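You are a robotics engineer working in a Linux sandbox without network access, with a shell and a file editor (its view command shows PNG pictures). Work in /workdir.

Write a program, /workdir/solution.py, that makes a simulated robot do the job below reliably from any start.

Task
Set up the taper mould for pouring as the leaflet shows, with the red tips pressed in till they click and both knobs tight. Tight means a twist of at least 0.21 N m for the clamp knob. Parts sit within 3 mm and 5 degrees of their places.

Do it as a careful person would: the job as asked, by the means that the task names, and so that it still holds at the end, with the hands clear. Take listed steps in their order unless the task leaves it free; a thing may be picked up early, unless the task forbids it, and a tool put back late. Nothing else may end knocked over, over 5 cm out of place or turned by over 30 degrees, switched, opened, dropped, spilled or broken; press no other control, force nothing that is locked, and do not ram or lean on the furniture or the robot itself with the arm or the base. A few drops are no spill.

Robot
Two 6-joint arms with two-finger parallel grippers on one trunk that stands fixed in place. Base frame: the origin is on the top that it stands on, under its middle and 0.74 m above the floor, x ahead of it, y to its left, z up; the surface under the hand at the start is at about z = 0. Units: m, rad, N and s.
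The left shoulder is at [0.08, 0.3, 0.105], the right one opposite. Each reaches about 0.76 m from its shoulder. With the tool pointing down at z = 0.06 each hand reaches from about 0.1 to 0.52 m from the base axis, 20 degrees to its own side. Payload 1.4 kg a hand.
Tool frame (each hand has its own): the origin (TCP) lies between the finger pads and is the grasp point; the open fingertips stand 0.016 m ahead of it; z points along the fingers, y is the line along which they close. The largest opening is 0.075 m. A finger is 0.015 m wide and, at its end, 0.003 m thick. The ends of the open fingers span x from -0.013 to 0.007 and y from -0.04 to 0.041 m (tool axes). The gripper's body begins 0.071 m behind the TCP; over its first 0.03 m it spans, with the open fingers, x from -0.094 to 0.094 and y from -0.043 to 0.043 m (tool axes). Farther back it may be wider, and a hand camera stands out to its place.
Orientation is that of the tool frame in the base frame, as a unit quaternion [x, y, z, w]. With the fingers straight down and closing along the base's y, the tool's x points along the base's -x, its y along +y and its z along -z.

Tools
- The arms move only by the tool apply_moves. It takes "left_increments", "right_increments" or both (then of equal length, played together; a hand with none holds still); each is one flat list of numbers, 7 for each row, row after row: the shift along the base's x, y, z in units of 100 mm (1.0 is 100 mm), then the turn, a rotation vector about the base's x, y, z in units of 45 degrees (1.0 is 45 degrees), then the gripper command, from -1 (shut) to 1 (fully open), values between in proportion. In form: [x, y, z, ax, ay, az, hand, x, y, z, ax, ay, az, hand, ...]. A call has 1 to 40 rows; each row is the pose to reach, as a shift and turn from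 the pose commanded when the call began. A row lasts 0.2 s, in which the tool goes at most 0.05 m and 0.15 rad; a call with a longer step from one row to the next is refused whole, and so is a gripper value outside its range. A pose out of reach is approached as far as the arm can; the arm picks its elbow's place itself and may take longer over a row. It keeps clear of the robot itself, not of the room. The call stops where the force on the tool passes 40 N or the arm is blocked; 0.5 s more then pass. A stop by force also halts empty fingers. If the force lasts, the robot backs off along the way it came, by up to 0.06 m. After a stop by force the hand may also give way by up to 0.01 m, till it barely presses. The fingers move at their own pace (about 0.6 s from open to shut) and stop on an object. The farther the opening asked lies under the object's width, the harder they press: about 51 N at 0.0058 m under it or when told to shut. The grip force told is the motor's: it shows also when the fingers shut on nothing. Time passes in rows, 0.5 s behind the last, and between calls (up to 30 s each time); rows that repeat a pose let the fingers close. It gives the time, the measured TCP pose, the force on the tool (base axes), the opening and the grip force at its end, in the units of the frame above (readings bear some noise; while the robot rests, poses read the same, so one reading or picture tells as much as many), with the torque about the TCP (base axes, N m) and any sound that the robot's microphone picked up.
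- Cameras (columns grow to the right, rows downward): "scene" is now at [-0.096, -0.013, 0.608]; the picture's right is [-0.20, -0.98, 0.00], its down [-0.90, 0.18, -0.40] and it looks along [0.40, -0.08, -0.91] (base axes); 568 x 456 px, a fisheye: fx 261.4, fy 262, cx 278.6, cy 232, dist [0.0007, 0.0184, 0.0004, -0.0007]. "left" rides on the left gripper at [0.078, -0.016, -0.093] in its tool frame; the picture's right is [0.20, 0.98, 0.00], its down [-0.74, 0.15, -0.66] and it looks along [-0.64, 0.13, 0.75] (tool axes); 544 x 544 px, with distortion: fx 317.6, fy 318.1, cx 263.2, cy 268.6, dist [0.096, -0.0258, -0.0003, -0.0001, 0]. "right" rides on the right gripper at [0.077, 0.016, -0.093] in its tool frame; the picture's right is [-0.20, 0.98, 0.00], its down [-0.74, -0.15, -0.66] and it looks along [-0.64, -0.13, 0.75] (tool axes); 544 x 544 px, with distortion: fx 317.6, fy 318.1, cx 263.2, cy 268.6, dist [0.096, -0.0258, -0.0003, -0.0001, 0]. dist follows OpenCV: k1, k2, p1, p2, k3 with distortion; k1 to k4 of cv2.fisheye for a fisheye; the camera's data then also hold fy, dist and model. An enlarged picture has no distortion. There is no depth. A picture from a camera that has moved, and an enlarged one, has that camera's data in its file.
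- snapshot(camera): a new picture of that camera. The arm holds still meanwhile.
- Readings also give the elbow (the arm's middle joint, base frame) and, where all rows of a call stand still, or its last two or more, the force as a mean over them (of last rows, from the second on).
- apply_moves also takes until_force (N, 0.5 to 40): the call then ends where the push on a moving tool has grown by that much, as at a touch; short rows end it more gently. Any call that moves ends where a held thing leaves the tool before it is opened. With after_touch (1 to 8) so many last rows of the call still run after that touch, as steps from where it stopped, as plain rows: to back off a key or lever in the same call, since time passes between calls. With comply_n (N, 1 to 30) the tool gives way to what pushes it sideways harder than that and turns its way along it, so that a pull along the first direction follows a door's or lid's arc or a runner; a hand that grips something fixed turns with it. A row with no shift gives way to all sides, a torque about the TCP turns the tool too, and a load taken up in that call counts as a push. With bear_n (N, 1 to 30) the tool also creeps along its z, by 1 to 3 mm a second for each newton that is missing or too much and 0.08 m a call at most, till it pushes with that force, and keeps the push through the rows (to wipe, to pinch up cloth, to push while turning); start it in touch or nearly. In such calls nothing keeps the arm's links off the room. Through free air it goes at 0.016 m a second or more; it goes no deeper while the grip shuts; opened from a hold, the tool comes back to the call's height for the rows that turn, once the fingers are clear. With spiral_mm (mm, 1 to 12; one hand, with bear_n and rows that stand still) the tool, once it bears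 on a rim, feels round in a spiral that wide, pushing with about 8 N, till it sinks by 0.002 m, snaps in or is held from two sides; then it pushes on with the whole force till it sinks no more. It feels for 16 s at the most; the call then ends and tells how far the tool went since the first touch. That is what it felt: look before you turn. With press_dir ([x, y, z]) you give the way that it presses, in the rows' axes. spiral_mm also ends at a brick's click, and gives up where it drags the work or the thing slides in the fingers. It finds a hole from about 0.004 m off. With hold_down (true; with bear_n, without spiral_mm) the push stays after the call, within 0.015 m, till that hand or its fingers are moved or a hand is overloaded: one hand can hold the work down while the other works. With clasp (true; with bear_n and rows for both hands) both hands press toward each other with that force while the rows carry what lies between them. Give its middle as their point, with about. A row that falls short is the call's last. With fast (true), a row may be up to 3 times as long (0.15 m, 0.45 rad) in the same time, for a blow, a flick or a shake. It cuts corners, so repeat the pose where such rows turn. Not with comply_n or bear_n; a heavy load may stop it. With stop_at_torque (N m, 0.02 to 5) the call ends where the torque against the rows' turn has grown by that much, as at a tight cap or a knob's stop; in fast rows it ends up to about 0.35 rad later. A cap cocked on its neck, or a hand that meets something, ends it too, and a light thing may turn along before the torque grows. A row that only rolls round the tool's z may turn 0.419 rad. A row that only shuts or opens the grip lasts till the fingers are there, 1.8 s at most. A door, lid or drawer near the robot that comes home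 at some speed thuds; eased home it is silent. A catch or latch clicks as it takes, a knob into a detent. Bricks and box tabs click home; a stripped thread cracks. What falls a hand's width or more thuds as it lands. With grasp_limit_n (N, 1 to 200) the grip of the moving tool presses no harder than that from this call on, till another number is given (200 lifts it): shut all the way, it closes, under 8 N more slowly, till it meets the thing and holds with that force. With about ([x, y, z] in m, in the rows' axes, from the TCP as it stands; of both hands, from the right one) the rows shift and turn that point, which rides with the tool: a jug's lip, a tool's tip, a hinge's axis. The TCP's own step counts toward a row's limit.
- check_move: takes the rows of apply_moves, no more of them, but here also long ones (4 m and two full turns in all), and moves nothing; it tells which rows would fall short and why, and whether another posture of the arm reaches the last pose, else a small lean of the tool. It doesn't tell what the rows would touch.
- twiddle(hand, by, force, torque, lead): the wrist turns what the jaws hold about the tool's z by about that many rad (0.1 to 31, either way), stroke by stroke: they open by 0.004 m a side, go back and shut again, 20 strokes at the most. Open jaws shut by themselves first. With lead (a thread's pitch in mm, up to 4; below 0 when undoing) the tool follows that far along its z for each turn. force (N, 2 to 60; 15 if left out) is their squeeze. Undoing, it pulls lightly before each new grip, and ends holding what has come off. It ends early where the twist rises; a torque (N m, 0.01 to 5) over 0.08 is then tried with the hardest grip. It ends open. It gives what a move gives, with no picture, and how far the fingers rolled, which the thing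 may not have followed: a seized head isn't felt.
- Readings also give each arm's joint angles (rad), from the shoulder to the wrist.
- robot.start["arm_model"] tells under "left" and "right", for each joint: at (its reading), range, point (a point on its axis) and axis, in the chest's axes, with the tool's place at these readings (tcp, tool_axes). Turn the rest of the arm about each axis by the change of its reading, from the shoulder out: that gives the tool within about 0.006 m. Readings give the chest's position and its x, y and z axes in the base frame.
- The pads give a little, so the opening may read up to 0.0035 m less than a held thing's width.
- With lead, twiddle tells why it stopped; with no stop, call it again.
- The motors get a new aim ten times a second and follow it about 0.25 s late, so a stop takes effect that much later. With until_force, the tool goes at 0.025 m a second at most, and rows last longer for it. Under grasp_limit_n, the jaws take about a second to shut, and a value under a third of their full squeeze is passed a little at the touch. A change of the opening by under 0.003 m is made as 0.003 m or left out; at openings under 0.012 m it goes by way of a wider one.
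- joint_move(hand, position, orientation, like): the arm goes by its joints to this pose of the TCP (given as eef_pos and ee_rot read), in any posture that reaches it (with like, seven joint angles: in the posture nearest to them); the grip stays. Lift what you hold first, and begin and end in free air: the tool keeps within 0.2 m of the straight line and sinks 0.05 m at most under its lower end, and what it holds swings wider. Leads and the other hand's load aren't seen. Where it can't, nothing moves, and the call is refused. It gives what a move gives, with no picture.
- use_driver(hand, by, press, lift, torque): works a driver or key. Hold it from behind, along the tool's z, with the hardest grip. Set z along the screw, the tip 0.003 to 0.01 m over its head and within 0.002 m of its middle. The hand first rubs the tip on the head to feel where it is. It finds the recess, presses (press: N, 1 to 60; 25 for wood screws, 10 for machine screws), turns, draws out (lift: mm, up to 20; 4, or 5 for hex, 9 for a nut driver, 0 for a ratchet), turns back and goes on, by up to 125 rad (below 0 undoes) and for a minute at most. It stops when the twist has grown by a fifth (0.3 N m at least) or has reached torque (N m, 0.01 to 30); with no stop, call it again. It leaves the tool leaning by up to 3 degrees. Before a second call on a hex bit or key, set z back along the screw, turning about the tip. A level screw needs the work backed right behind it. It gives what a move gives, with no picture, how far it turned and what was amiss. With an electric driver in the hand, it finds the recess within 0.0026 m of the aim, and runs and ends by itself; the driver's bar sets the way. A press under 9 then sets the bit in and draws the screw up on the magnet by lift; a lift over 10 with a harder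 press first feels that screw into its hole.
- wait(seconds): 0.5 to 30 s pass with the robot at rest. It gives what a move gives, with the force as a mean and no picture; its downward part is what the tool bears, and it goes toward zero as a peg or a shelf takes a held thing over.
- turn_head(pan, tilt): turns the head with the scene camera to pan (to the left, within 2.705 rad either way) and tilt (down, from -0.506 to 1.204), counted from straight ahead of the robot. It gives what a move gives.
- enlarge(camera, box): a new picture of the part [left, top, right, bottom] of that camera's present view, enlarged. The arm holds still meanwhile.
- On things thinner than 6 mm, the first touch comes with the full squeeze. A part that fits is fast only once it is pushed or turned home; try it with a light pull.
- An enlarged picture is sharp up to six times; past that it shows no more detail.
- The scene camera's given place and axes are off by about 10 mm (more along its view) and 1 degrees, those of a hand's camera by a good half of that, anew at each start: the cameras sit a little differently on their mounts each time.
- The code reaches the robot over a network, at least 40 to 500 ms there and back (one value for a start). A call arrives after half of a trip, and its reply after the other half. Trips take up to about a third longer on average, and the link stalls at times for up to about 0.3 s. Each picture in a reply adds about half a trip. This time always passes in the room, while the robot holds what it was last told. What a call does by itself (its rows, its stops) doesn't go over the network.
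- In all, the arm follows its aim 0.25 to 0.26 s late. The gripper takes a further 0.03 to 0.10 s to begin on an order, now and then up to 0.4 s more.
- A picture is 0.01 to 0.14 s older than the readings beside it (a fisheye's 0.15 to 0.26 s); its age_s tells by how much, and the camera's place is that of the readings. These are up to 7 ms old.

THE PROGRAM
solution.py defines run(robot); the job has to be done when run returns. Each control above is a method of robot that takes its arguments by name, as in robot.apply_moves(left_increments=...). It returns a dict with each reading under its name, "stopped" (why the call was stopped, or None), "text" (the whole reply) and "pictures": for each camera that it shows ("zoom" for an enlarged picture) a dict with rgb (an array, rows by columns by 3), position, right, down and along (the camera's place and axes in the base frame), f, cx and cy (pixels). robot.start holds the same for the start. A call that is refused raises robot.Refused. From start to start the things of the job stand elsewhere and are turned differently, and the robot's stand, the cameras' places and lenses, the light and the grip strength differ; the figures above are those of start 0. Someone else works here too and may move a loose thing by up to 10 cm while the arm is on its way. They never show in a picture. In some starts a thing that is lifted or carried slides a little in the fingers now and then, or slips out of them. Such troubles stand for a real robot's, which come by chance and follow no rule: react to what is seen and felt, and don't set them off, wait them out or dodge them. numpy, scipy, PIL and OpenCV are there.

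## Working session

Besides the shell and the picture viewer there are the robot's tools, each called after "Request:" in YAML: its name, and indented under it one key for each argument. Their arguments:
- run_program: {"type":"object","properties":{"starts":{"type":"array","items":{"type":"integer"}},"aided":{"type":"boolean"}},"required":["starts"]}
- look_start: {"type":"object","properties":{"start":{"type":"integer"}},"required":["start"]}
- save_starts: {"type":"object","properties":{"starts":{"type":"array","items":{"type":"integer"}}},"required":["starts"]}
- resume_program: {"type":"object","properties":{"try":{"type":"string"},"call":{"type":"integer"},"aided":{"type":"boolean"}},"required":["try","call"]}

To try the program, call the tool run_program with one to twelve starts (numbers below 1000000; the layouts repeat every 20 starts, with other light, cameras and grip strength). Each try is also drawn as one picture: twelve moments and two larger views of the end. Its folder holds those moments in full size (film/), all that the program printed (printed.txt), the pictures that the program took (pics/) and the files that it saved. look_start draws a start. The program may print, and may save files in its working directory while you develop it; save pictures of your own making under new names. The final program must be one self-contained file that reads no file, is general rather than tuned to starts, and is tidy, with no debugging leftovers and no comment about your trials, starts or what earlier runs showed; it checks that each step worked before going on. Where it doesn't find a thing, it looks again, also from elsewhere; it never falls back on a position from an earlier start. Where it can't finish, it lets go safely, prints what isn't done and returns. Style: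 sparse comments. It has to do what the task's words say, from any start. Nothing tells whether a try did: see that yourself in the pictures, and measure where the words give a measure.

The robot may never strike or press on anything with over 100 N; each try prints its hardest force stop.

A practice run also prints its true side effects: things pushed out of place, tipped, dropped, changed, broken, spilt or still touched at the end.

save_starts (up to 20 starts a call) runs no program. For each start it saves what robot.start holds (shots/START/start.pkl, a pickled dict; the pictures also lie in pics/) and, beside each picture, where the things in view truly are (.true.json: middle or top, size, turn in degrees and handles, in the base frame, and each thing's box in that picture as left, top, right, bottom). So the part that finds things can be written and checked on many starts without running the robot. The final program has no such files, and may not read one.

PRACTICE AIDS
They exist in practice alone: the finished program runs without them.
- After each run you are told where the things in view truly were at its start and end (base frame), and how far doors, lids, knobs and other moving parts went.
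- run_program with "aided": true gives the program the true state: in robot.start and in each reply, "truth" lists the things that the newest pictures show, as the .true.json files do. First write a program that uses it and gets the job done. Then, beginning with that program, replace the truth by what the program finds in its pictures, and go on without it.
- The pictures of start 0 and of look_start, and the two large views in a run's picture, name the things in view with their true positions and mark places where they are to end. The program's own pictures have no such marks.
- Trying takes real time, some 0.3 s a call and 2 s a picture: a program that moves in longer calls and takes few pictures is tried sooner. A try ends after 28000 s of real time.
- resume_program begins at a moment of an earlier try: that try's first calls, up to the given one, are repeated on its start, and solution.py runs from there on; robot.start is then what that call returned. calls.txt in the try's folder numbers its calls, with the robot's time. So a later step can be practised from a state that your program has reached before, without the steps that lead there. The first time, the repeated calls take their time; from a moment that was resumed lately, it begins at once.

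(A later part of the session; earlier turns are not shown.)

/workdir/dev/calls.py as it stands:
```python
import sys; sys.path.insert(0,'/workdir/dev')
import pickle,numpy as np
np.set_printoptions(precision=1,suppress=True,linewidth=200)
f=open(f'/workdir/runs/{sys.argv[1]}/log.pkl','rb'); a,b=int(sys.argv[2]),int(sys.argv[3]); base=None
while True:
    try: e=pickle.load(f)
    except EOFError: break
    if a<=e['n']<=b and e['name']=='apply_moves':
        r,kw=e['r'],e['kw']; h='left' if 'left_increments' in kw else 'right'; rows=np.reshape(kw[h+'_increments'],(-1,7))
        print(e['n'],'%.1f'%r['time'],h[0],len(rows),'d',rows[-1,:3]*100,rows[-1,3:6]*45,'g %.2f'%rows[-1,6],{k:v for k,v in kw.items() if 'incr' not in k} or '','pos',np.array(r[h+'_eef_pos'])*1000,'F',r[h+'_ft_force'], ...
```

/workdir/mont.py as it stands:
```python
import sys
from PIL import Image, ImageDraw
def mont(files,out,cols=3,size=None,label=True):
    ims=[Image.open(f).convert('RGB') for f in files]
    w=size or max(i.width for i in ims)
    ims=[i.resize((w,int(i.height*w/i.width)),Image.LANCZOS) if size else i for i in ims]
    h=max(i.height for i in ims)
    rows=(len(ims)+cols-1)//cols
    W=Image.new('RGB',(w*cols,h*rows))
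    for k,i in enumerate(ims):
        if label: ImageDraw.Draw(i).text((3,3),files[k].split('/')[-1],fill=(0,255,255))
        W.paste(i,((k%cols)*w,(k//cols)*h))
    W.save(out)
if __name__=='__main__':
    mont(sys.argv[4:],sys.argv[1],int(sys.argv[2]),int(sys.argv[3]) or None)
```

```bash
cd /workdir && for s in 41 42 43 45 46 47 51 52; do echo "=== $s"; grep -n -B7 "TROUBLE the pin" runs/033_start$s/notes.txt | grep -v "^--" | cut -c1-170 | head -40; done
```

```text
=== 41
851-[744 1401s] ==== PLAN pin right cost 6.6 lean 54 0.08
852-[744 1401s] travel right tries 0 cost 10 rows 10 hit 0.0
853-[746 1406s]   see#329 right pin block n=288 shown=0.94 share=0.35 chi=3 [ 0.2  0.5 -0.8] [ 0.2 -0.   0. ]
854-[746 1406s]   see#330 right pin block n=287 shown=0.94 share=0.35 chi=2 [-0.4 -0.1 -0.9] [ 0.3  0.1 -0.6]
855-[747 1406s]   see#331 scene pin block n=67 shown=0.22 share=0.73 chi=1 [-0.  0. -0.] [ 0.   0.  -0.1]
856-[747 1406s]   see#332 right pin n=61 shown=0.79 share=0.40 chi=3 [ 1.1  0.1 -0.6] [-0.8 -1.6  0.1]
857-[747 1406s]   see#333 right pin n=61 shown=0.79 share=0.46 chi=1 [ 1.  -0.4 -0.6] [-0.7 -1.7  0. ]
858:[747 1406s] !!!! TROUBLE the pin is not where it was
863-[761 1410s] ==== PLAN pin right cost 7.6 lean 54 0.08
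864-[761 1410s] travel right tries 0 cost 9 rows 9 hit 0.0
865-[763 1420s]   see#337 right pin block n=253 shown=0.83 share=0.32 chi=4 [-0.4  0.3  0. ] [ 0.   0.2 -0.1]
866-[763 1420s]   see#338 right pin block n=254 shown=0.83 share=0.33 chi=1 [-0.4  0.2  0. ] [ 0.   0.2 -0.7]
867-[764 1420s]   see#339 scene pin block n=139 shown=0.46 share=0.93 chi=3 [0.1 0.  0.1] [ 0.   0.  -0.1]
868-[764 1420s]   see#340 right pin n=61 shown=0.79 share=0.30 chi=4 [-0.2  1.2 -1.3] [-0.8  2.  -0. ]
869-[764 1420s]   see#341 right pin n=61 shown=0.79 share=0.33 chi=2 [-0.3  0.7 -2. ] [ 0.4  1.9 -0. ]
870:[764 1420s] !!!! TROUBLE the pin is not where it was
875-[778 1424s] ==== PLAN pin right cost 6.8 lean 54 0.08
876-[778 1424s] travel right tries 0 cost 9 rows 9 hit 0.0
877-[780 1434s]   see#345 right pin block n=293 shown=0.96 share=0.44 chi=2 [ 0.2  1.  -0.6] [ 0.2 -0.  -0. ]
878-[780 1434s]   see#346 right pin block n=293 shown=0.96 share=0.45 chi=1 [ 0.2  1.  -0.6] [ 0.1 -0.  -0. ]
879-[781 1434s]   see#347 scene pin block n=194 shown=0.64 share=0.99 chi=2 [0. 0. 0.] [ 0.  0. -0.]
880-[781 1434s]   see#348 right pin n=61 shown=0.79 share=0.32 chi=1 [ 0.5  0.5 -0.6] [-0.4 -0.1  0. ]
881-[781 1434s]   see#349 right pin n=61 shown=0.79 share=0.32 chi=1 [ 0.6  0.6 -0.6] [-0.3 -0.2  0. ]
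882:[781 1434s] !!!! TROUBLE the pin is not where it was
987-[872 1566s] ==== PLAN pin right cost 8.2 lean 54 0.0
988-[872 1566s] travel right tries 0 cost 16 rows 16 hit 0.0
989-[874 1572s]   see#399 right pin block n=181 shown=0.99 share=0.36 chi=4 [ 0.2  0.7 -0.2] [ 0.1 -0.  -0.1]
990-[874 1572s]   see#400 right pin block n=179 shown=0.98 share=0.42 chi=4 [ 2.9  3.5 -0.1] [0.2 0.1 0.6]
991-[875 1572s]   see#401 scene pin block n=50 shown=0.27 share=0.96 chi=3 [-0.1  0.1 -0. ] [-0. -0.  0.]
992-[875 1572s]   see#402 right pin n=61 shown=0.79 share=0.38 chi=1 [-0.2  0.2 -0.1] [0.1 0.1 0. ]
993-[875 1572s]   see#403 right pin n=59 shown=0.77 share=0.37 chi=1 [ 1.3  2.4 -0.2] [-0.4  0.6  0. ]
994:[875 1572s] !!!! TROUBLE the pin is not where it was
=== 42
917-[859 1682s] ==== PLAN pin left cost 7.2 lean 63 0.08
918-[859 1682s] travel left tries 0 cost 15 rows 15 hit 0.0
919-[861 1688s]   see#348 left pin block n=240 shown=0.87 share=0.43 chi=2 [ 0.8  0.3 -1. ] [ 0.  -0.1 -0.1]
920-[861 1688s]   see#349 left pin block n=244 shown=0.87 share=0.52 chi=2 [-1.7 -1.3 -1.2] [-0.1 -0.1 -0.4]
921-[862 1688s]   see#350 scene pin block n=261 shown=0.86 share=1.00 chi=2 [0. 0. 0.] [ 0.  0. -0.]
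922-[862 1688s]   see#351 left pin n=43 shown=0.61 share=0.38 chi=1 [ 0.5  0.1 -0.9] [ 0.3 -0.1  0. ]
923-[862 1688s]   see#352 left pin n=41 shown=0.59 share=0.44 chi=1 [ 0.6 -1.8 -1. ] [-0.2 -0.9  0. ]
924:[862 1688s] !!!! TROUBLE the pin is not where it was
968-[910 1760s] ==== PLAN pin right cost 7.1 lean 63 0.04
969-[910 1760s] travel right tries 0 cost 13 rows 12 hit 0.0
970-[912 1766s]   see#371 right pin block n=176 shown=0.82 share=0.36 chi=6 [ 0.8 -0.5 -0.6] [ 0.1 -0.1  0.2]
971-[912 1766s]   see#372 right pin block n=175 shown=0.82 share=0.42 chi=2 [ 1.1  0.7 -0.6] [ 0.2 -0.1  0.8]
972-[913 1766s]   see#373 scene pin block n=73 shown=0.30 share=0.94 chi=2 [0.  0.1 0. ] [-0. -0.  0.]
973-[913 1766s]   see#374 right pin n=42 shown=0.61 share=0.44 chi=2 [-0.6  0.6 -0.8] [ 0.8  0.9 -0. ]
974-[913 1766s]   see#375 right pin n=43 shown=0.62 share=0.45 chi=1 [-1.2 -0.7 -0.9] [ 0.9  0.8 -0. ]
975:[913 1766s] !!!! TROUBLE the pin is not where it was
1021-[961 1835s] ==== PLAN pin right cost 6.8 lean 63 0.0
1022-[961 1835s] travel right tries 0 cost 13 rows 12 hit 0.0
1023-[963 1840s]   see#396 right pin block n=74 shown=0.46 share=0.34 chi=7 [-0.8 -0.6 -0.2] [ 0.  -0.2 -0.2]
1024-[963 1840s]   see#397 right pin block n=74 shown=0.46 share=0.43 chi=2 [-0.1 -3.1 -0.3] [ 0.1 -0.2  0.3]
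1025-[964 1840s]   see#398 scene pin block n=142 shown=0.78 share=0.97 chi=1 [-0.  0.  0.] [-0. -0.  0.]
1026-[964 1840s]   see#399 right pin n=41 shown=0.59 share=0.33 chi=2 [ 0.9  0.1 -0.5] [-0.2  0.   0.1]
1027-[964 1840s]   see#400 right pin n=41 shown=0.59 share=0.33 chi=0 [ 1.3 -0.3 -0.5] [-0.2 -0.3  0. ]
1028:[964 1840s] !!!! TROUBLE the pin is not where it was
1031-[968 1845s]   see#402 scene pin block n=122 shown=1.00 share=0.99 chi=5 [ 0.1 -0.1  0. ] [0. 0. 0.]
1032-[978 1845s]   see#403 scene pin n=61 shown=0.79 share=1.00 chi=1 [-0.  0.  0.] [ 0.1  0.  -0. ]
1033-[978 1845s] ==== PLAN pin right cost 7.0 lean 54 0.0
1034-[978 1845s] travel right tries 0 cost 10 rows 10 hit 0.0
1035-[980 1857s]   see#404 right pin block n=110 shown=0.60 share=0.47 chi=5 [ 2.  -0.1  0.1] [-0.  -0.1  0.3]
1036-[980 1857s]   see#405 right pin n=55 shown=0.71 share=0.38 chi=1 [ 0.1  0.1 -0. ] [-0.  0.  0.]
1037-[980 1857s]   see#406 right pin n=52 shown=0.68 share=0.45 chi=8 [ 0.6 -0.2  5.1] [-0.5  1.1 -0. ]
1038:[980 1857s] !!!! TROUBLE the pin is not where it was
=== 43
903-[789 1327s] ==== PLAN pin left cost 7.8 lean 54 0.04
904-[789 1327s] travel left tries 0 cost 10 rows 10 hit 0.0
905-[791 1331s]   see#353 left pin block n=238 shown=0.98 share=0.41 chi=4 [ 0.3  0.3 -0.4] [ 0.2 -0.   0. ]
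906-[791 1331s]   see#354 left pin block n=238 shown=0.98 share=0.41 chi=1 [-0.3  0.7 -0.3] [-0.1 -0.1 -0.1]
907-[792 1331s]   see#355 scene pin block n=223 shown=0.91 share=0.99 chi=2 [-0.   0.1  0. ] [-0. -0.  0.]
908-[792 1331s]   see#356 left pin n=55 shown=0.71 share=0.42 chi=2 [ 1.  -0.6 -0.6] [ 0.  -1.1  0.1]
909-[792 1331s]   see#357 left pin n=55 shown=0.71 share=0.42 chi=1 [ 0.3 -1.7 -0.8] [-0.  -1.1  0. ]
910:[792 1331s] !!!! TROUBLE the pin is not where it was
950-[838 1385s] released [-1.3 -1.2 -4.3] [-0.   0.2 -0.2] F [0.1, 2.1, 1.5] Mz -0.02 gap 22.6  true [0.348, 0.187, 0.089] [0.012, 0.166] 0
951-[838 1385s] SEATED pin UNSEEN
952-[838 1385s] ==== PLAN pin right cost 7.4 lean 63 0.0
953-[838 1385s] travel right tries 0 cost 14 rows 13 hit 0.0
954-[840 1390s]   see#375 right pin block n=114 shown=0.71 share=0.47 chi=1 [-0.3 -0.2 -0.1] [-0.   0.2  0. ]
955-[840 1390s]   see#376 right pin n=43 shown=0.62 share=0.43 chi=2 [-0.  0. -0.] [0.6 0.5 0. ]
956-[840 1390s]   see#377 right pin n=44 shown=0.64 share=0.47 chi=2 [-2.1 -0.9 -0.6] [1. 1. 0.]
957:[840 1390s] !!!! TROUBLE the pin is not where it was
=== 45
922-[943 1589s] ==== PLAN pin right cost 8.1 lean 63 0.04
923-[943 1589s] travel right tries 0 cost 15 rows 14 hit 0.0
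924-[945 1594s]   see#349 right pin block n=158 shown=0.74 share=0.31 chi=4 [-0.2  0.4 -0.7] [ 0.  -0.1 -0.1]
925-[945 1594s]   see#350 right pin block n=159 shown=0.74 share=0.32 chi=4 [-0.2 -0.  -0.7] [ 0.  -0.2 -0.5]
926-[946 1594s]   see#351 scene pin block n=49 shown=0.20 share=0.92 chi=0 [ 0.1 -0.   0. ] [0. 0. 0.]
927-[946 1594s]   see#352 right pin n=45 shown=0.65 share=0.29 chi=2 [ 0.7  0.4 -0.6] [-0.2 -0.6  0.1]
928-[946 1594s]   see#353 right pin n=45 shown=0.65 share=0.33 chi=1 [ 0.9 -0.2 -0.6] [-0.1 -0.8  0. ]
929:[946 1594s] !!!! TROUBLE the pin is not where it was
934-[960 1598s] ==== PLAN pin right cost 8.2 lean 63 0.04
935-[960 1598s] travel right tries 0 cost 10 rows 10 hit 0.0
936-[962 1607s]   see#357 right pin block n=191 shown=0.89 share=0.31 chi=2 [ 0.1  0.1 -0.1] [ 0.  0. -0.]
937-[962 1607s]   see#358 right pin block n=191 shown=0.89 share=0.35 chi=1 [ 0.3  0.1 -0.2] [ 0.  -0.  -1.6]
938-[963 1607s]   see#359 scene pin block n=107 shown=0.44 share=1.00 chi=2 [ 0.  -0.1  0. ] [ 0. -0.  0.]
939-[963 1607s]   see#360 right pin n=45 shown=0.65 share=0.32 chi=1 [ 0.7  0.2 -0.2] [-0.3 -0.3  0.1]
940-[963 1607s]   see#361 right pin n=45 shown=0.65 share=0.33 chi=1 [ 1.2  0.1 -0.2] [-0.2 -0.6  0. ]
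941:[963 1607s] !!!! TROUBLE the pin is not where it was
946-[977 1612s] ==== PLAN pin right cost 8.3 lean 63 0.04
947-[977 1612s] travel right tries 0 cost 11 rows 11 hit 0.0
948-[979 1621s]   see#365 right pin block n=182 shown=0.85 share=0.34 chi=2 [-0.1 -0.1  0.1] [-0.   0.1 -0. ]
949-[979 1621s]   see#366 right pin block n=181 shown=0.85 share=0.34 chi=2 [-0.1 -0.3  0.1] [-0.   0.1 -0.4]
950-[980 1621s]   see#367 scene pin block n=161 shown=0.66 share=0.87 chi=1 [-0. -0.  0.] [-0. -0. -0.]
951-[980 1621s]   see#368 right pin n=47 shown=0.68 share=0.35 chi=1 [ 0.4 -0.2  0.3] [-0.  -0.2  0.1]
952-[980 1621s]   see#369 right pin n=47 shown=0.68 share=0.35 chi=1 [ 1.5 -0.9  0. ] [ 0.4 -1.2  0. ]
953:[980 1621s] !!!! TROUBLE the pin is not where it was
958-[994 1625s] ==== PLAN pin right cost 8.2 lean 63 0.04
959-[994 1625s] travel right tries 0 cost 12 rows 12 hit 0.0
960-[996 1635s]   see#373 right pin block n=130 shown=0.61 share=0.38 chi=4 [-0.3 -0.2  0.6] [-0.1  0.1  0. ]
961-[996 1635s]   see#374 right pin block n=131 shown=0.61 share=0.44 chi=3 [-0.6  0.4  0.5] [-0.1  0.2  1.8]
962-[997 1635s]   see#375 scene pin block n=183 shown=0.75 share=0.48 chi=1 [-0. -0.  0.] [ 0. -0. -0.]
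963-[997 1635s]   see#376 right pin n=47 shown=0.68 share=0.44 chi=3 [ 0.7 -0.6  0.8] [ 0.3 -0.9  0.1]
964-[997 1635s]   see#377 right pin n=47 shown=0.68 share=0.41 chi=1 [0.3 0.3 1.1] [-0.2 -0.2  0. ]
965:[997 1635s] !!!! TROUBLE the pin is not where it was
970-[1011 1640s] ==== PLAN pin right cost 8.4 lean 63 0.04
971-[1011 1640s] travel right tries 0 cost 10 rows 10 hit 0.0
972-[1013 1648s]   see#381 right pin block n=163 shown=0.77 share=0.33 chi=3 [ 0.2  1.1 -0.9] [ 0.2 -0.  -0. ]
973-[1013 1648s]   see#382 right pin block n=164 shown=0.77 share=0.38 chi=3 [ 0.2  0.  -0.9] [ 0.1 -0.2 -1.4]
974-[1014 1648s]   see#383 scene pin block n=38 shown=0.16 share=0.95 chi=2 [-0.1  0.  -0. ] [-0. -0.  0.]
975-[1014 1648s]   see#384 right pin n=47 shown=0.68 share=0.31 chi=3 [ 0.5  0.8 -1. ] [ 0.2 -0.1  0. ]
976-[1014 1648s]   see#385 right pin n=47 shown=0.68 share=0.31 chi=1 [ 1.  0. -1.] [-0.1 -0.5  0. ]
977:[1014 1648s] !!!! TROUBLE the pin is not where it was
=== 46
1057-[1155 1471s]   see#399 scene base n=818 shown=1.00 share=0.68 chi=3 [ 0.   0.1 -0. ] [-0.  -0.  -0.1]
1058-[1156 1471s]   see#400 scene bridge n=138 shown=1.00 share=0.83 chi=4 [ 0.4 -0.8 -2.5] [-0.1 -0.2  0.1]
1059-[1156 1471s] INSPECT bridge True [ 0.39 -0.72 -2.42] True true [0.304, -0.052, 0.14] [0.134, 0.147] 0
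1060-[1156 1471s] ==== PLAN pin right cost 6.5 lean 54 0.08
1061-[1156 1471s] travel right tries 0 cost 10 rows 9 hit 0.0
1062-[1158 1475s]   see#401 right pin block n=303 shown=0.99 share=0.41 chi=4 [-0.1  0.   0.5] [0.1 0.1 0. ]
1063-[1158 1475s]   see#402 right pin block n=303 shown=0.99 share=0.35 chi=3 [-0.1  0.3  0.1] [0.3 0.2 0.1]
1064:[1159 1475s] !!!! TROUBLE the pin block is not where it was
=== 47
867-[761 1315s] released [-1.5 -0.2 -1.7] [-0.7  0.6  0.2] F [-1.0, -0.5, -0.1] Mz -0.03 gap 22.7  true [0.266, 0.121, 0.09] [0.013, 0.167] 0
868-[761 1315s] SEATED pin 
869-[761 1315s] ==== PLAN pin right cost 6.6 lean 54 0.04
870-[761 1315s] travel right tries 0 cost 16 rows 15 hit 0.0
871-[763 1321s]   see#348 right pin block n=233 shown=0.95 share=0.46 chi=10 [ 0.7  1.9 -1.3] [ 0.2 -0.2 -0.1]
872-[763 1321s]   see#349 right pin n=53 shown=0.69 share=0.45 chi=2 [ 0.2 -0.   0.1] [ 0.4 -0.   0. ]
873-[763 1321s]   see#350 right pin n=52 shown=0.68 share=0.44 chi=2 [1.  1.1 0.7] [-1.5  0.6  0. ]
874:[763 1321s] !!!! TROUBLE the pin is not where it was
=== 51
1038-[953 1619s] ==== PLAN pin right cost 6.7 lean 54 -0.04
1039-[953 1619s] travel right tries 0 cost 13 rows 12 hit 0.0
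1040-[955 1624s]   see#407 right pin block n=122 shown=1.00 share=0.32 chi=9 [ 1.2  0.5 -0.2] [ 0.1 -0.1 -0.2]
1041-[955 1624s]   see#408 right pin block n=122 shown=1.00 share=0.31 chi=1 [ 1.8  0.6 -0.2] [-0.  -0.1 -0.8]
1042-[956 1624s]   see#409 scene pin block n=15 shown=0.13 share=1.00 chi=7 [-0.2  0.1  0.1] [-0.1 -0.1 -0. ]
1043-[956 1624s]   see#410 right pin n=61 shown=0.79 share=0.33 chi=4 [ 1.  -0.3 -0.5] [-1.9  1.3  0. ]
1044-[956 1624s]   see#411 right pin n=61 shown=0.79 share=0.35 chi=2 [ 2.3  1.3 -0.4] [-1.7  1.1 -0. ]
1045:[956 1624s] !!!! TROUBLE the pin is not where it was
1060-[977 1642s] at grip [-1.82  1.47  0.9 ]
1061-[978 1644s] shut 12.8 38.4
1062-[980 1647s]   see#421 right pin n=27 shown=0.39 share=0.42 chi=2 [ 2.   0.2 -0.2] [ 0.   0.8 -0. ]
1063-[980 1647s]   see#422 right pin n=29 shown=0.42 share=0.69 chi=8 [ 1.3  2.9 18.6] [ 1.  -0.2 -0. ]
1064-[980 1647s] in hand [12.89  0.56 13.41] [-1.23  0.21  0.41] gap 12.6
1065-[980 1647s] travel right tries 0 cost 14 rows 13 hit 0.0
1066-[983 1654s]   lower 0 [-7.1  8.  58.3] [2.2 1.2 0.5] F [0.0, -1.3, 5.5] Mz 0.0 gap 12.6 
1067:[985 1658s] !!!! TROUBLE the pin can't be put in as it is held
1111-[1021 1710s]   see#444 right pin n=18 shown=0.23 share=0.94 chi=1 [-0.1 -0.3  0.6] [0.1 0.5 0. ]
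1112-[1021 1710s] released [-1.7  2.  -0.3] [0.8 0.7 1. ] F [-1.2, 0.6, -1.4] Mz -0.06 gap 21.9  true [0.288, -0.07, 0.089] [0.012, 0.166] 0
1113-[1021 1710s] SEATED pin 
1114-[1021 1710s] ==== PLAN pin right cost 7.0 lean 54 -0.08
1115-[1021 1710s] travel right tries 0 cost 20 rows 18 hit 0.0
1116-[1023 1715s]   see#445 right pin block n=61 shown=1.00 share=0.06 chi=1 [ 0.5 -0.3 -0.3] [ 0.  -0.1  0.1]
1117-[1023 1715s]   see#446 right pin block n=58 shown=0.95 share=0.10 chi=6 [-1.  -7.3  0. ] [-0.  -0.   2.8]
1118:[1024 1715s] !!!! TROUBLE the pin block is not where it was
1148-[1104 1807s]   see#462 right pin block n=57 shown=1.00 share=0.28 chi=5 [  6.4 -27.3   0. ] [0.1 0.1 0.7]
1149-[1104 1807s] travel right tries 0 cost 8 rows 8 hit 0.0
1150-[1108 1813s]   see#463 right pin block n=59 shown=1.00 share=0.41 chi=2 [10.1 14.3  0. ] [-0.  -0.  -0.7]
1151-[1108 1813s] ==== PLAN pin right cost 10.5 lean 54 -0.08
1152-[1108 1813s] travel right tries 0 cost 22 rows 22 hit 0.0
1153-[1110 1821s]   see#464 right pin block n=27 shown=0.44 share=0.28 chi=1 [ 0.6 -0.1  0.7] [ 0.1 -0.1  0.1]
1154-[1110 1821s]   see#465 right pin block n=27 shown=0.44 share=0.28 chi=1 [1.4 0.1 0.6] [ 0.1 -0.   0.1]
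1155:[1111 1821s] !!!! TROUBLE the pin block is not where it was
=== 52
889-[805 1379s]   see#325 scene bridge n=138 shown=1.00 share=0.85 chi=3 [ 0.5 -0.4 -2.7] [-0.2  0.2  0.1]
890-[805 1379s] INSPECT bridge True [ 0.46 -0.34 -2.61] True true [0.285, 0.008, 0.14] [0.134, 0.147] 0
891-[805 1379s] ==== PLAN pin left cost 7.0 lean 63 0.08
892-[805 1379s] travel left tries 0 cost 18 rows 18 hit 0.0
893-[807 1385s]   see#326 left pin block n=146 shown=0.54 share=0.47 chi=2 [0.  0.3 0.4] [-0.  -0.1 -0.1]
894-[807 1385s]   see#327 left pin n=44 shown=0.63 share=0.34 chi=1 [0.1 0.  0.1] [0.3 0.1 0. ]
895-[807 1385s]   see#328 left pin n=44 shown=0.63 share=0.35 chi=1 [ 1.7 -0.3  0.2] [-0.2 -0.8  0. ]
896:[807 1385s] !!!! TROUBLE the pin is not where it was
899-[811 1390s]   see#330 scene pin block n=244 shown=1.00 share=0.82 chi=8 [ 0.1 -0.  -0.2] [0.1 0.2 0. ]
900-[821 1390s]   see#331 scene pin n=61 shown=0.79 share=1.00 chi=2 [0.1 0.1 0.1] [ 0.  -0.1  0. ]
901-[822 1390s] ==== PLAN pin right cost 7.4 lean 54 0.08
902-[822 1390s] travel right tries 0 cost 10 rows 10 hit 0.0
903-[824 1398s]   see#332 right pin block n=236 shown=0.77 share=0.47 chi=4 [ 1.7 -0.8  0.8] [-0.1 -0.2  0. ]
904-[824 1398s]   see#333 right pin n=54 shown=0.70 share=0.42 chi=2 [ 0.  -0.1  0.2] [-0.4  0.1 -0. ]
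905-[824 1398s]   see#334 right pin n=53 shown=0.69 share=0.39 chi=0 [0.1 0.9 0.6] [-0.8  0.1  0. ]
906:[824 1398s] !!!! TROUBLE the pin is not where it was
1022-[927 1539s] ==== PLAN pin right cost 6.8 lean 54 -0.04
1023-[927 1539s] travel right tries 0 cost 16 rows 15 hit 0.0
1024-[929 1544s]   see#386 right pin block n=110 shown=0.90 share=0.34 chi=1 [ 0.6 -0.2  0.1] [-0. -0.  0.]
1025-[929 1544s]   see#387 right pin block n=110 shown=0.90 share=0.33 chi=2 [ 0.3 -0.1  0.1] [ 0.   0.1 -0.6]
1026-[930 1544s]   see#388 scene pin block n=24 shown=0.20 share=0.79 chi=1 [0.1 0.  0. ] [0. 0. 0.]
1027-[930 1544s]   see#389 right pin n=53 shown=0.69 share=0.34 chi=2 [ 0.7 -0.6  0.8] [-0.1 -0.1 -0. ]
1028-[930 1544s]   see#390 right pin n=53 shown=0.69 share=0.36 chi=1 [0.8 1.7 1.1] [-0.6 -0.  -0. ]
1029:[930 1544s] !!!! TROUBLE the pin is not where it was
1034-[945 1548s] ==== PLAN pin right cost 7.2 lean 54 -0.04
1035-[945 1548s] travel right tries 0 cost 10 rows 10 hit 0.0
1036-[947 1556s]   see#394 right pin block n=103 shown=0.84 share=0.37 chi=5 [ 1.2 -1.2  1.2] [-0.2 -0.2 -0.1]
1037-[947 1556s]   see#395 right pin block n=102 shown=0.84 share=0.41 chi=6 [0.5 1.3 1.2] [-0.2 -0.3  0.4]
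1038-[948 1556s]   see#396 scene pin block n=61 shown=0.50 share=1.00 chi=1 [0.1 0.  0. ] [0. 0. 0.]
1039-[948 1556s]   see#397 right pin n=53 shown=0.69 share=0.34 chi=5 [ 1.1 -1.   1.4] [-0.2 -0.2 -0. ]
1040-[948 1556s]   see#398 right pin n=53 shown=0.69 share=0.36 chi=1 [1.1 1.7 1.6] [-0.6  0.  -0. ]
1041:[948 1556s] !!!! TROUBLE the pin is not where it was
1043-[950 1560s]   see#399 scene base n=795 shown=1.00 share=0.74 chi=1 [0.  0.1 0. ] [-0.  0. -0.]
1044-[952 1560s]   see#400 scene pin block n=61 shown=1.00 share=1.00 chi=2 [0.1 0.  0. ] [0. 0. 0.]
1045-[962 1560s]   see#401 scene pin n=61 shown=0.79 share=1.00 chi=3 [-0.1  0.1 -0. ] [-0.1  0.2 -0. ]
1046-[962 1560s] ==== PLAN pin right cost 7.6 lean 63 -0.04
1047-[962 1560s] travel right tries 0 cost 11 rows 11 hit 0.0
1048-[964 1567s]   see#402 right pin block n=90 shown=0.82 share=0.32 chi=2 [-0.5  0.3 -0.4] [0.1 0.1 0. ]
1049-[964 1567s]   see#403 right pin block n=90 shown=0.82 share=0.32 chi=2 [-0.6  0.5 -0.4] [ 0.1  0.2 -0.6]
1050:[965 1567s] !!!! TROUBLE the pin block is not where it was
```

```bash
cd /workdir && python3 mont.py /tmp/m.png 3 544 runs/033_start41/see0329.jpg runs/033_start41/see0332.jpg runs/033_start45/see0349.jpg runs/033_start46/see0401.jpg runs/033_start51/see0445.jpg runs/033_start52/see0386.jpg
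```

```text
(no output)
```

View /tmp/m.png

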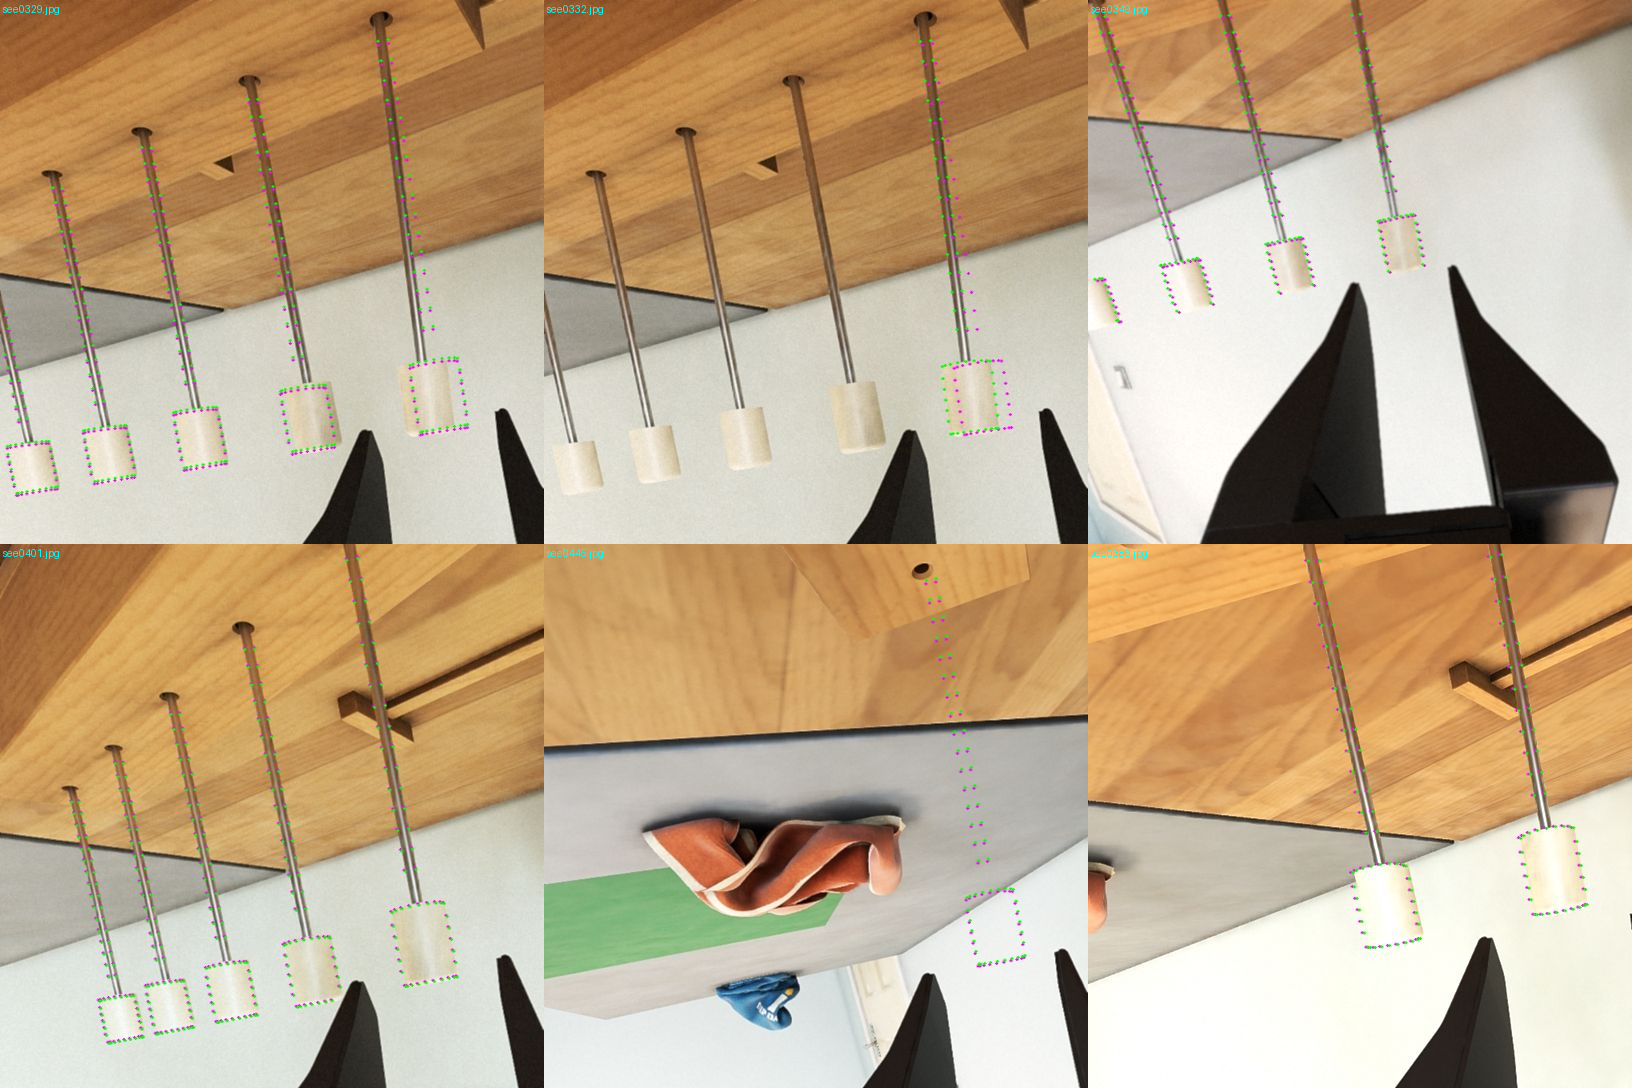

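```bash
cd /workdir && sed -n 1046,1090p runs/033_start51/notes.txt | cut -c1-200; python3 dev/calls.py 033_start51 976 990 2>&1 | cut -c1-260
```

```text
[956 1624s] travel right tries 0 cost 11 rows 11 hit 0.0
[958 1628s]   see#412 scene base n=802 shown=1.00 share=0.71 chi=0 [-0. -0. -0.] [ 0.  0. -0.]
[960 1628s]   see#413 scene pin block n=61 shown=1.00 share=0.85 chi=10 [-0.3  0.2  0.1] [-0.  -0.  -0.1]
[970 1628s]   see#414 scene pin n=61 shown=0.79 share=0.98 chi=4 [-0.   0.3  0. ] [-0.1 -0.4 -0. ]
[970 1628s] ==== PLAN pin right cost 6.7 lean 54 -0.04
[970 1628s] travel right tries 0 cost 12 rows 11 hit 0.0
[972 1636s]   see#415 right pin block n=103 shown=0.91 share=0.43 chi=10 [ 1.5  2.1 -1.7] [ 0.4 -0.4 -0.2]
[972 1636s]   see#416 right pin block n=101 shown=0.91 share=0.53 chi=6 [ 4.3  1.1 -1. ] [ 0.4 -0.3 -0.6]
[973 1636s]   see#417 scene pin block n=63 shown=0.56 share=0.97 chi=4 [ 0.   0.1 -0.1] [ 0.1  0.  -0. ]
[973 1636s]   see#418 right pin n=17 shown=0.22 share=0.45 chi=11 [ 0.3  1.4 -0.3] [-4.4  1.  -0.1]
[973 1636s]     pin [ 266.8 -477.3   85. ] yaw 120.3 tilt 4.2 sd [0.5 0.6 0.2] true [ 284. -468.   85.] -58.0 1
[975 1640s]   see#419 right pin n=18 shown=0.25 share=0.03 chi=0 [-0.  -0.1  0. ] [-0.  0.  0.]
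[975 1640s] at grip [-0.37  1.81 -0.87]
[977 1642s]   see#420 right pin n=17 shown=0.24 share=0.03 chi=0 [-0.  -0.1  0. ] [-0.  0.  0.]
[977 1642s] at grip [-1.82  1.47  0.9 ]
[978 1644s] shut 12.8 38.4
[980 1647s]   see#421 right pin n=27 shown=0.39 share=0.42 chi=2 [ 2.   0.2 -0.2] [ 0.   0.8 -0. ]
[980 1647s]   see#422 right pin n=29 shown=0.42 share=0.69 chi=8 [ 1.3  2.9 18.6] [ 1.  -0.2 -0. ]
[980 1647s] in hand [12.89  0.56 13.41] [-1.23  0.21  0.41] gap 12.6
[980 1647s] travel right tries 0 cost 14 rows 13 hit 0.0
[983 1654s]   lower 0 [-7.1  8.  58.3] [2.2 1.2 0.5] F [0.0, -1.3, 5.5] Mz 0.0 gap 12.6 
[985 1658s] !!!! TROUBLE the pin can't be put in as it is held
[985 1658s] travel right tries 0 cost 12 rows 12 hit 0.0
[987 1662s]   see#423 scene base n=802 shown=1.00 share=0.71 chi=0 [-0. -0. -0.] [ 0.  0. -0.]
[989 1662s]   see#424 scene pin block n=122 shown=1.00 share=0.46 chi=9 [-0.2 -0.1  0.1] [ 0.1 -0.1  0. ]
[990 1662s] ==== PLAN pin right cost 6.8 lean 46 -0.04
[990 1662s] travel right tries 0 cost 12 rows 12 hit 0.0
[992 1667s]   see#425 right pin block n=100 shown=1.00 share=0.42 chi=4 [ 1.5  0.4 -1.1] [ 0.1 -0.3  0.1]
[992 1667s]   see#426 right pin block n=102 shown=1.00 share=0.58 chi=7 [ 6.5  2.5 -0.3] [ 0.1 -0.1  3.9]
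[992 1667s]   see#427 right pin n=61 shown=0.79 share=0.81 chi=1 [ 0.2 -0.   0.1] [ 0.  0. -0.]
[992 1667s]     pin [ 247.8 -431.1   85.1] yaw 124.2 tilt 0.5 sd [1.3 0.9 0.2] true [ 260. -430.   85.] -58.0 2
[994 1670s]   see#428 right pin n=61 shown=0.79 share=0.37 chi=2 [ 0.2 -0.4 -0.3] [-0.  -0.1  0. ]
[994 1670s] at grip [0.03 1.41 1.96]
[996 1672s]   see#429 right pin n=61 shown=0.79 share=0.28 chi=4 [ 0.4  1.3 -0.5] [ 0.2 -0.1 -0.1]
[996 1672s] at grip [0.42 2.13 0.95]
[997 1674s] shut 12.9 38.1
[999 1677s]   see#430 right pin n=57 shown=0.74 share=0.70 chi=2 [-0.4  0.5 -1. ] [ 0.2 -0.3  0. ]
[999 1677s] in hand [ 0.28 -0.01  0.45] [-0.36 -0.25 -0.22] gap 12.9 true [0.262, -0.427, 0.136] [0.059, 0.213] 2
[999 1677s] travel right tries 0 cost 20 rows 18 hit 0.0
[1002 1684s]   see#431 right base n=249 shown=0.36 share=0.71 chi=5 [ 1.7 -1.7 -1.2] [-0.2 -0.2  0. ]
[1002 1684s]   see#432 right bridge n=74 shown=0.29 share=0.59 chi=4 [-0.1 -0.5 -0.1] [-0.  -0.  -0.1]
[1002 1684s]   see#433 right pin n=56 shown=0.73 share=0.69 chi=0 [-0.2  0.1 -0. ] [ 0.  0. -0.]
[1003 1684s]   see#434 right bridge n=75 shown=0.30 share=0.60 chi=1 [-0.  -0.1  0. ] [ 0. -0. -0.]
[1003 1684s]   see#435 right pin n=58 shown=0.75 share=0.65 chi=0 [-0.2  0.1 -0. ] [0. 0. 0.]
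[1004 1684s]   see#436 scene base n=721 shown=0.90 share=0.74 chi=1 [-0. -0. -0.] [-0.  0. -0.]
976 1642.0 r 7 d [-0.3 -0.5 -0.8] [-0.  -0.1 -0. ] g -0.20  pos [ 270.2 -473.1  166.5] F [-0.1, 1.5, 1.9] M [0.03, 0.0, -0.04] gap 30.0 0.1 
978 1644.0 r 2 d [0. 0. 0.] [0. 0. 0.] g -1.00 {'grasp_limit_n': 45} pos [ 271.3 -472.4  165.9] F [1.4, 0.9, 1.8] M [-0.03, 0.14, -0.02] gap 12.8 38.4 
979 1646.9 r 11 d [ 3.3  1.9 56.7] [ 0.2 -0.3  0.6] g -1.00  pos [ 273.5 -470.7  216.3] F [-1.2, -0.3, -3.5] M [-0.06, -0.05, 0.03] gap 12.6 38.7 
981 1651.2 r 14 d [ -4.2  -7.8 -19.1] [-6.1  2.3 71. ] g -1.00  pos [ 269.4 -477.5  201.2] F [0.3, 0.1, -0.4] M [-0.04, 0.03, 0.0] gap 12.6 38.2 
982 1652.9 r 5 d [ 2.  -1.3 -6.4] [ 1.2 -0.   0.2] g -1.00  pos [ 272.3 -481.5  200.8] F [-1.0, -0.3, 3.7] M [0.0, 0.15, -0.04] gap 12.6 37.9 
983 1654.4 r 4 d [-1.5  1.9 -4.5] [0.9 0.4 0.1] g -1.00  pos [ 272.8 -481.3  200.5] F [0.0, -1.3, 5.5] M [0.01, 0.18, 0.0] gap 12.6 37.8 
984 1655.3 r 1 d [ 5.4 -3.8 11.5] [-2.9 -1.8  0.3] g -1.00  pos [ 274.9 -481.5  201.5] F [-1.7, -2.2, 1.8] M [0.04, -0.02, 0.0] gap 12.6 38.0 
985 1657.8 r 8 d [-28.2  -7.5  20.1] [-0.5 -0.3  0.3] g -0.41  pos [ 246.5 -487.6  216.9] F [0.9, 1.4, -2.1] M [0.0, 0.03, -0.05] gap 21.7 0.0 
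986 1661.5 r 14 d [ 55.3 193.4 348. ] [ 10.5 -54.8 -10.2] g -0.41  pos [ 306.9 -297.1  560.2] F [0.5, -0.7, -1.2] M [-0.05, 0.01, -0.03] gap 21.7 0.0 
```

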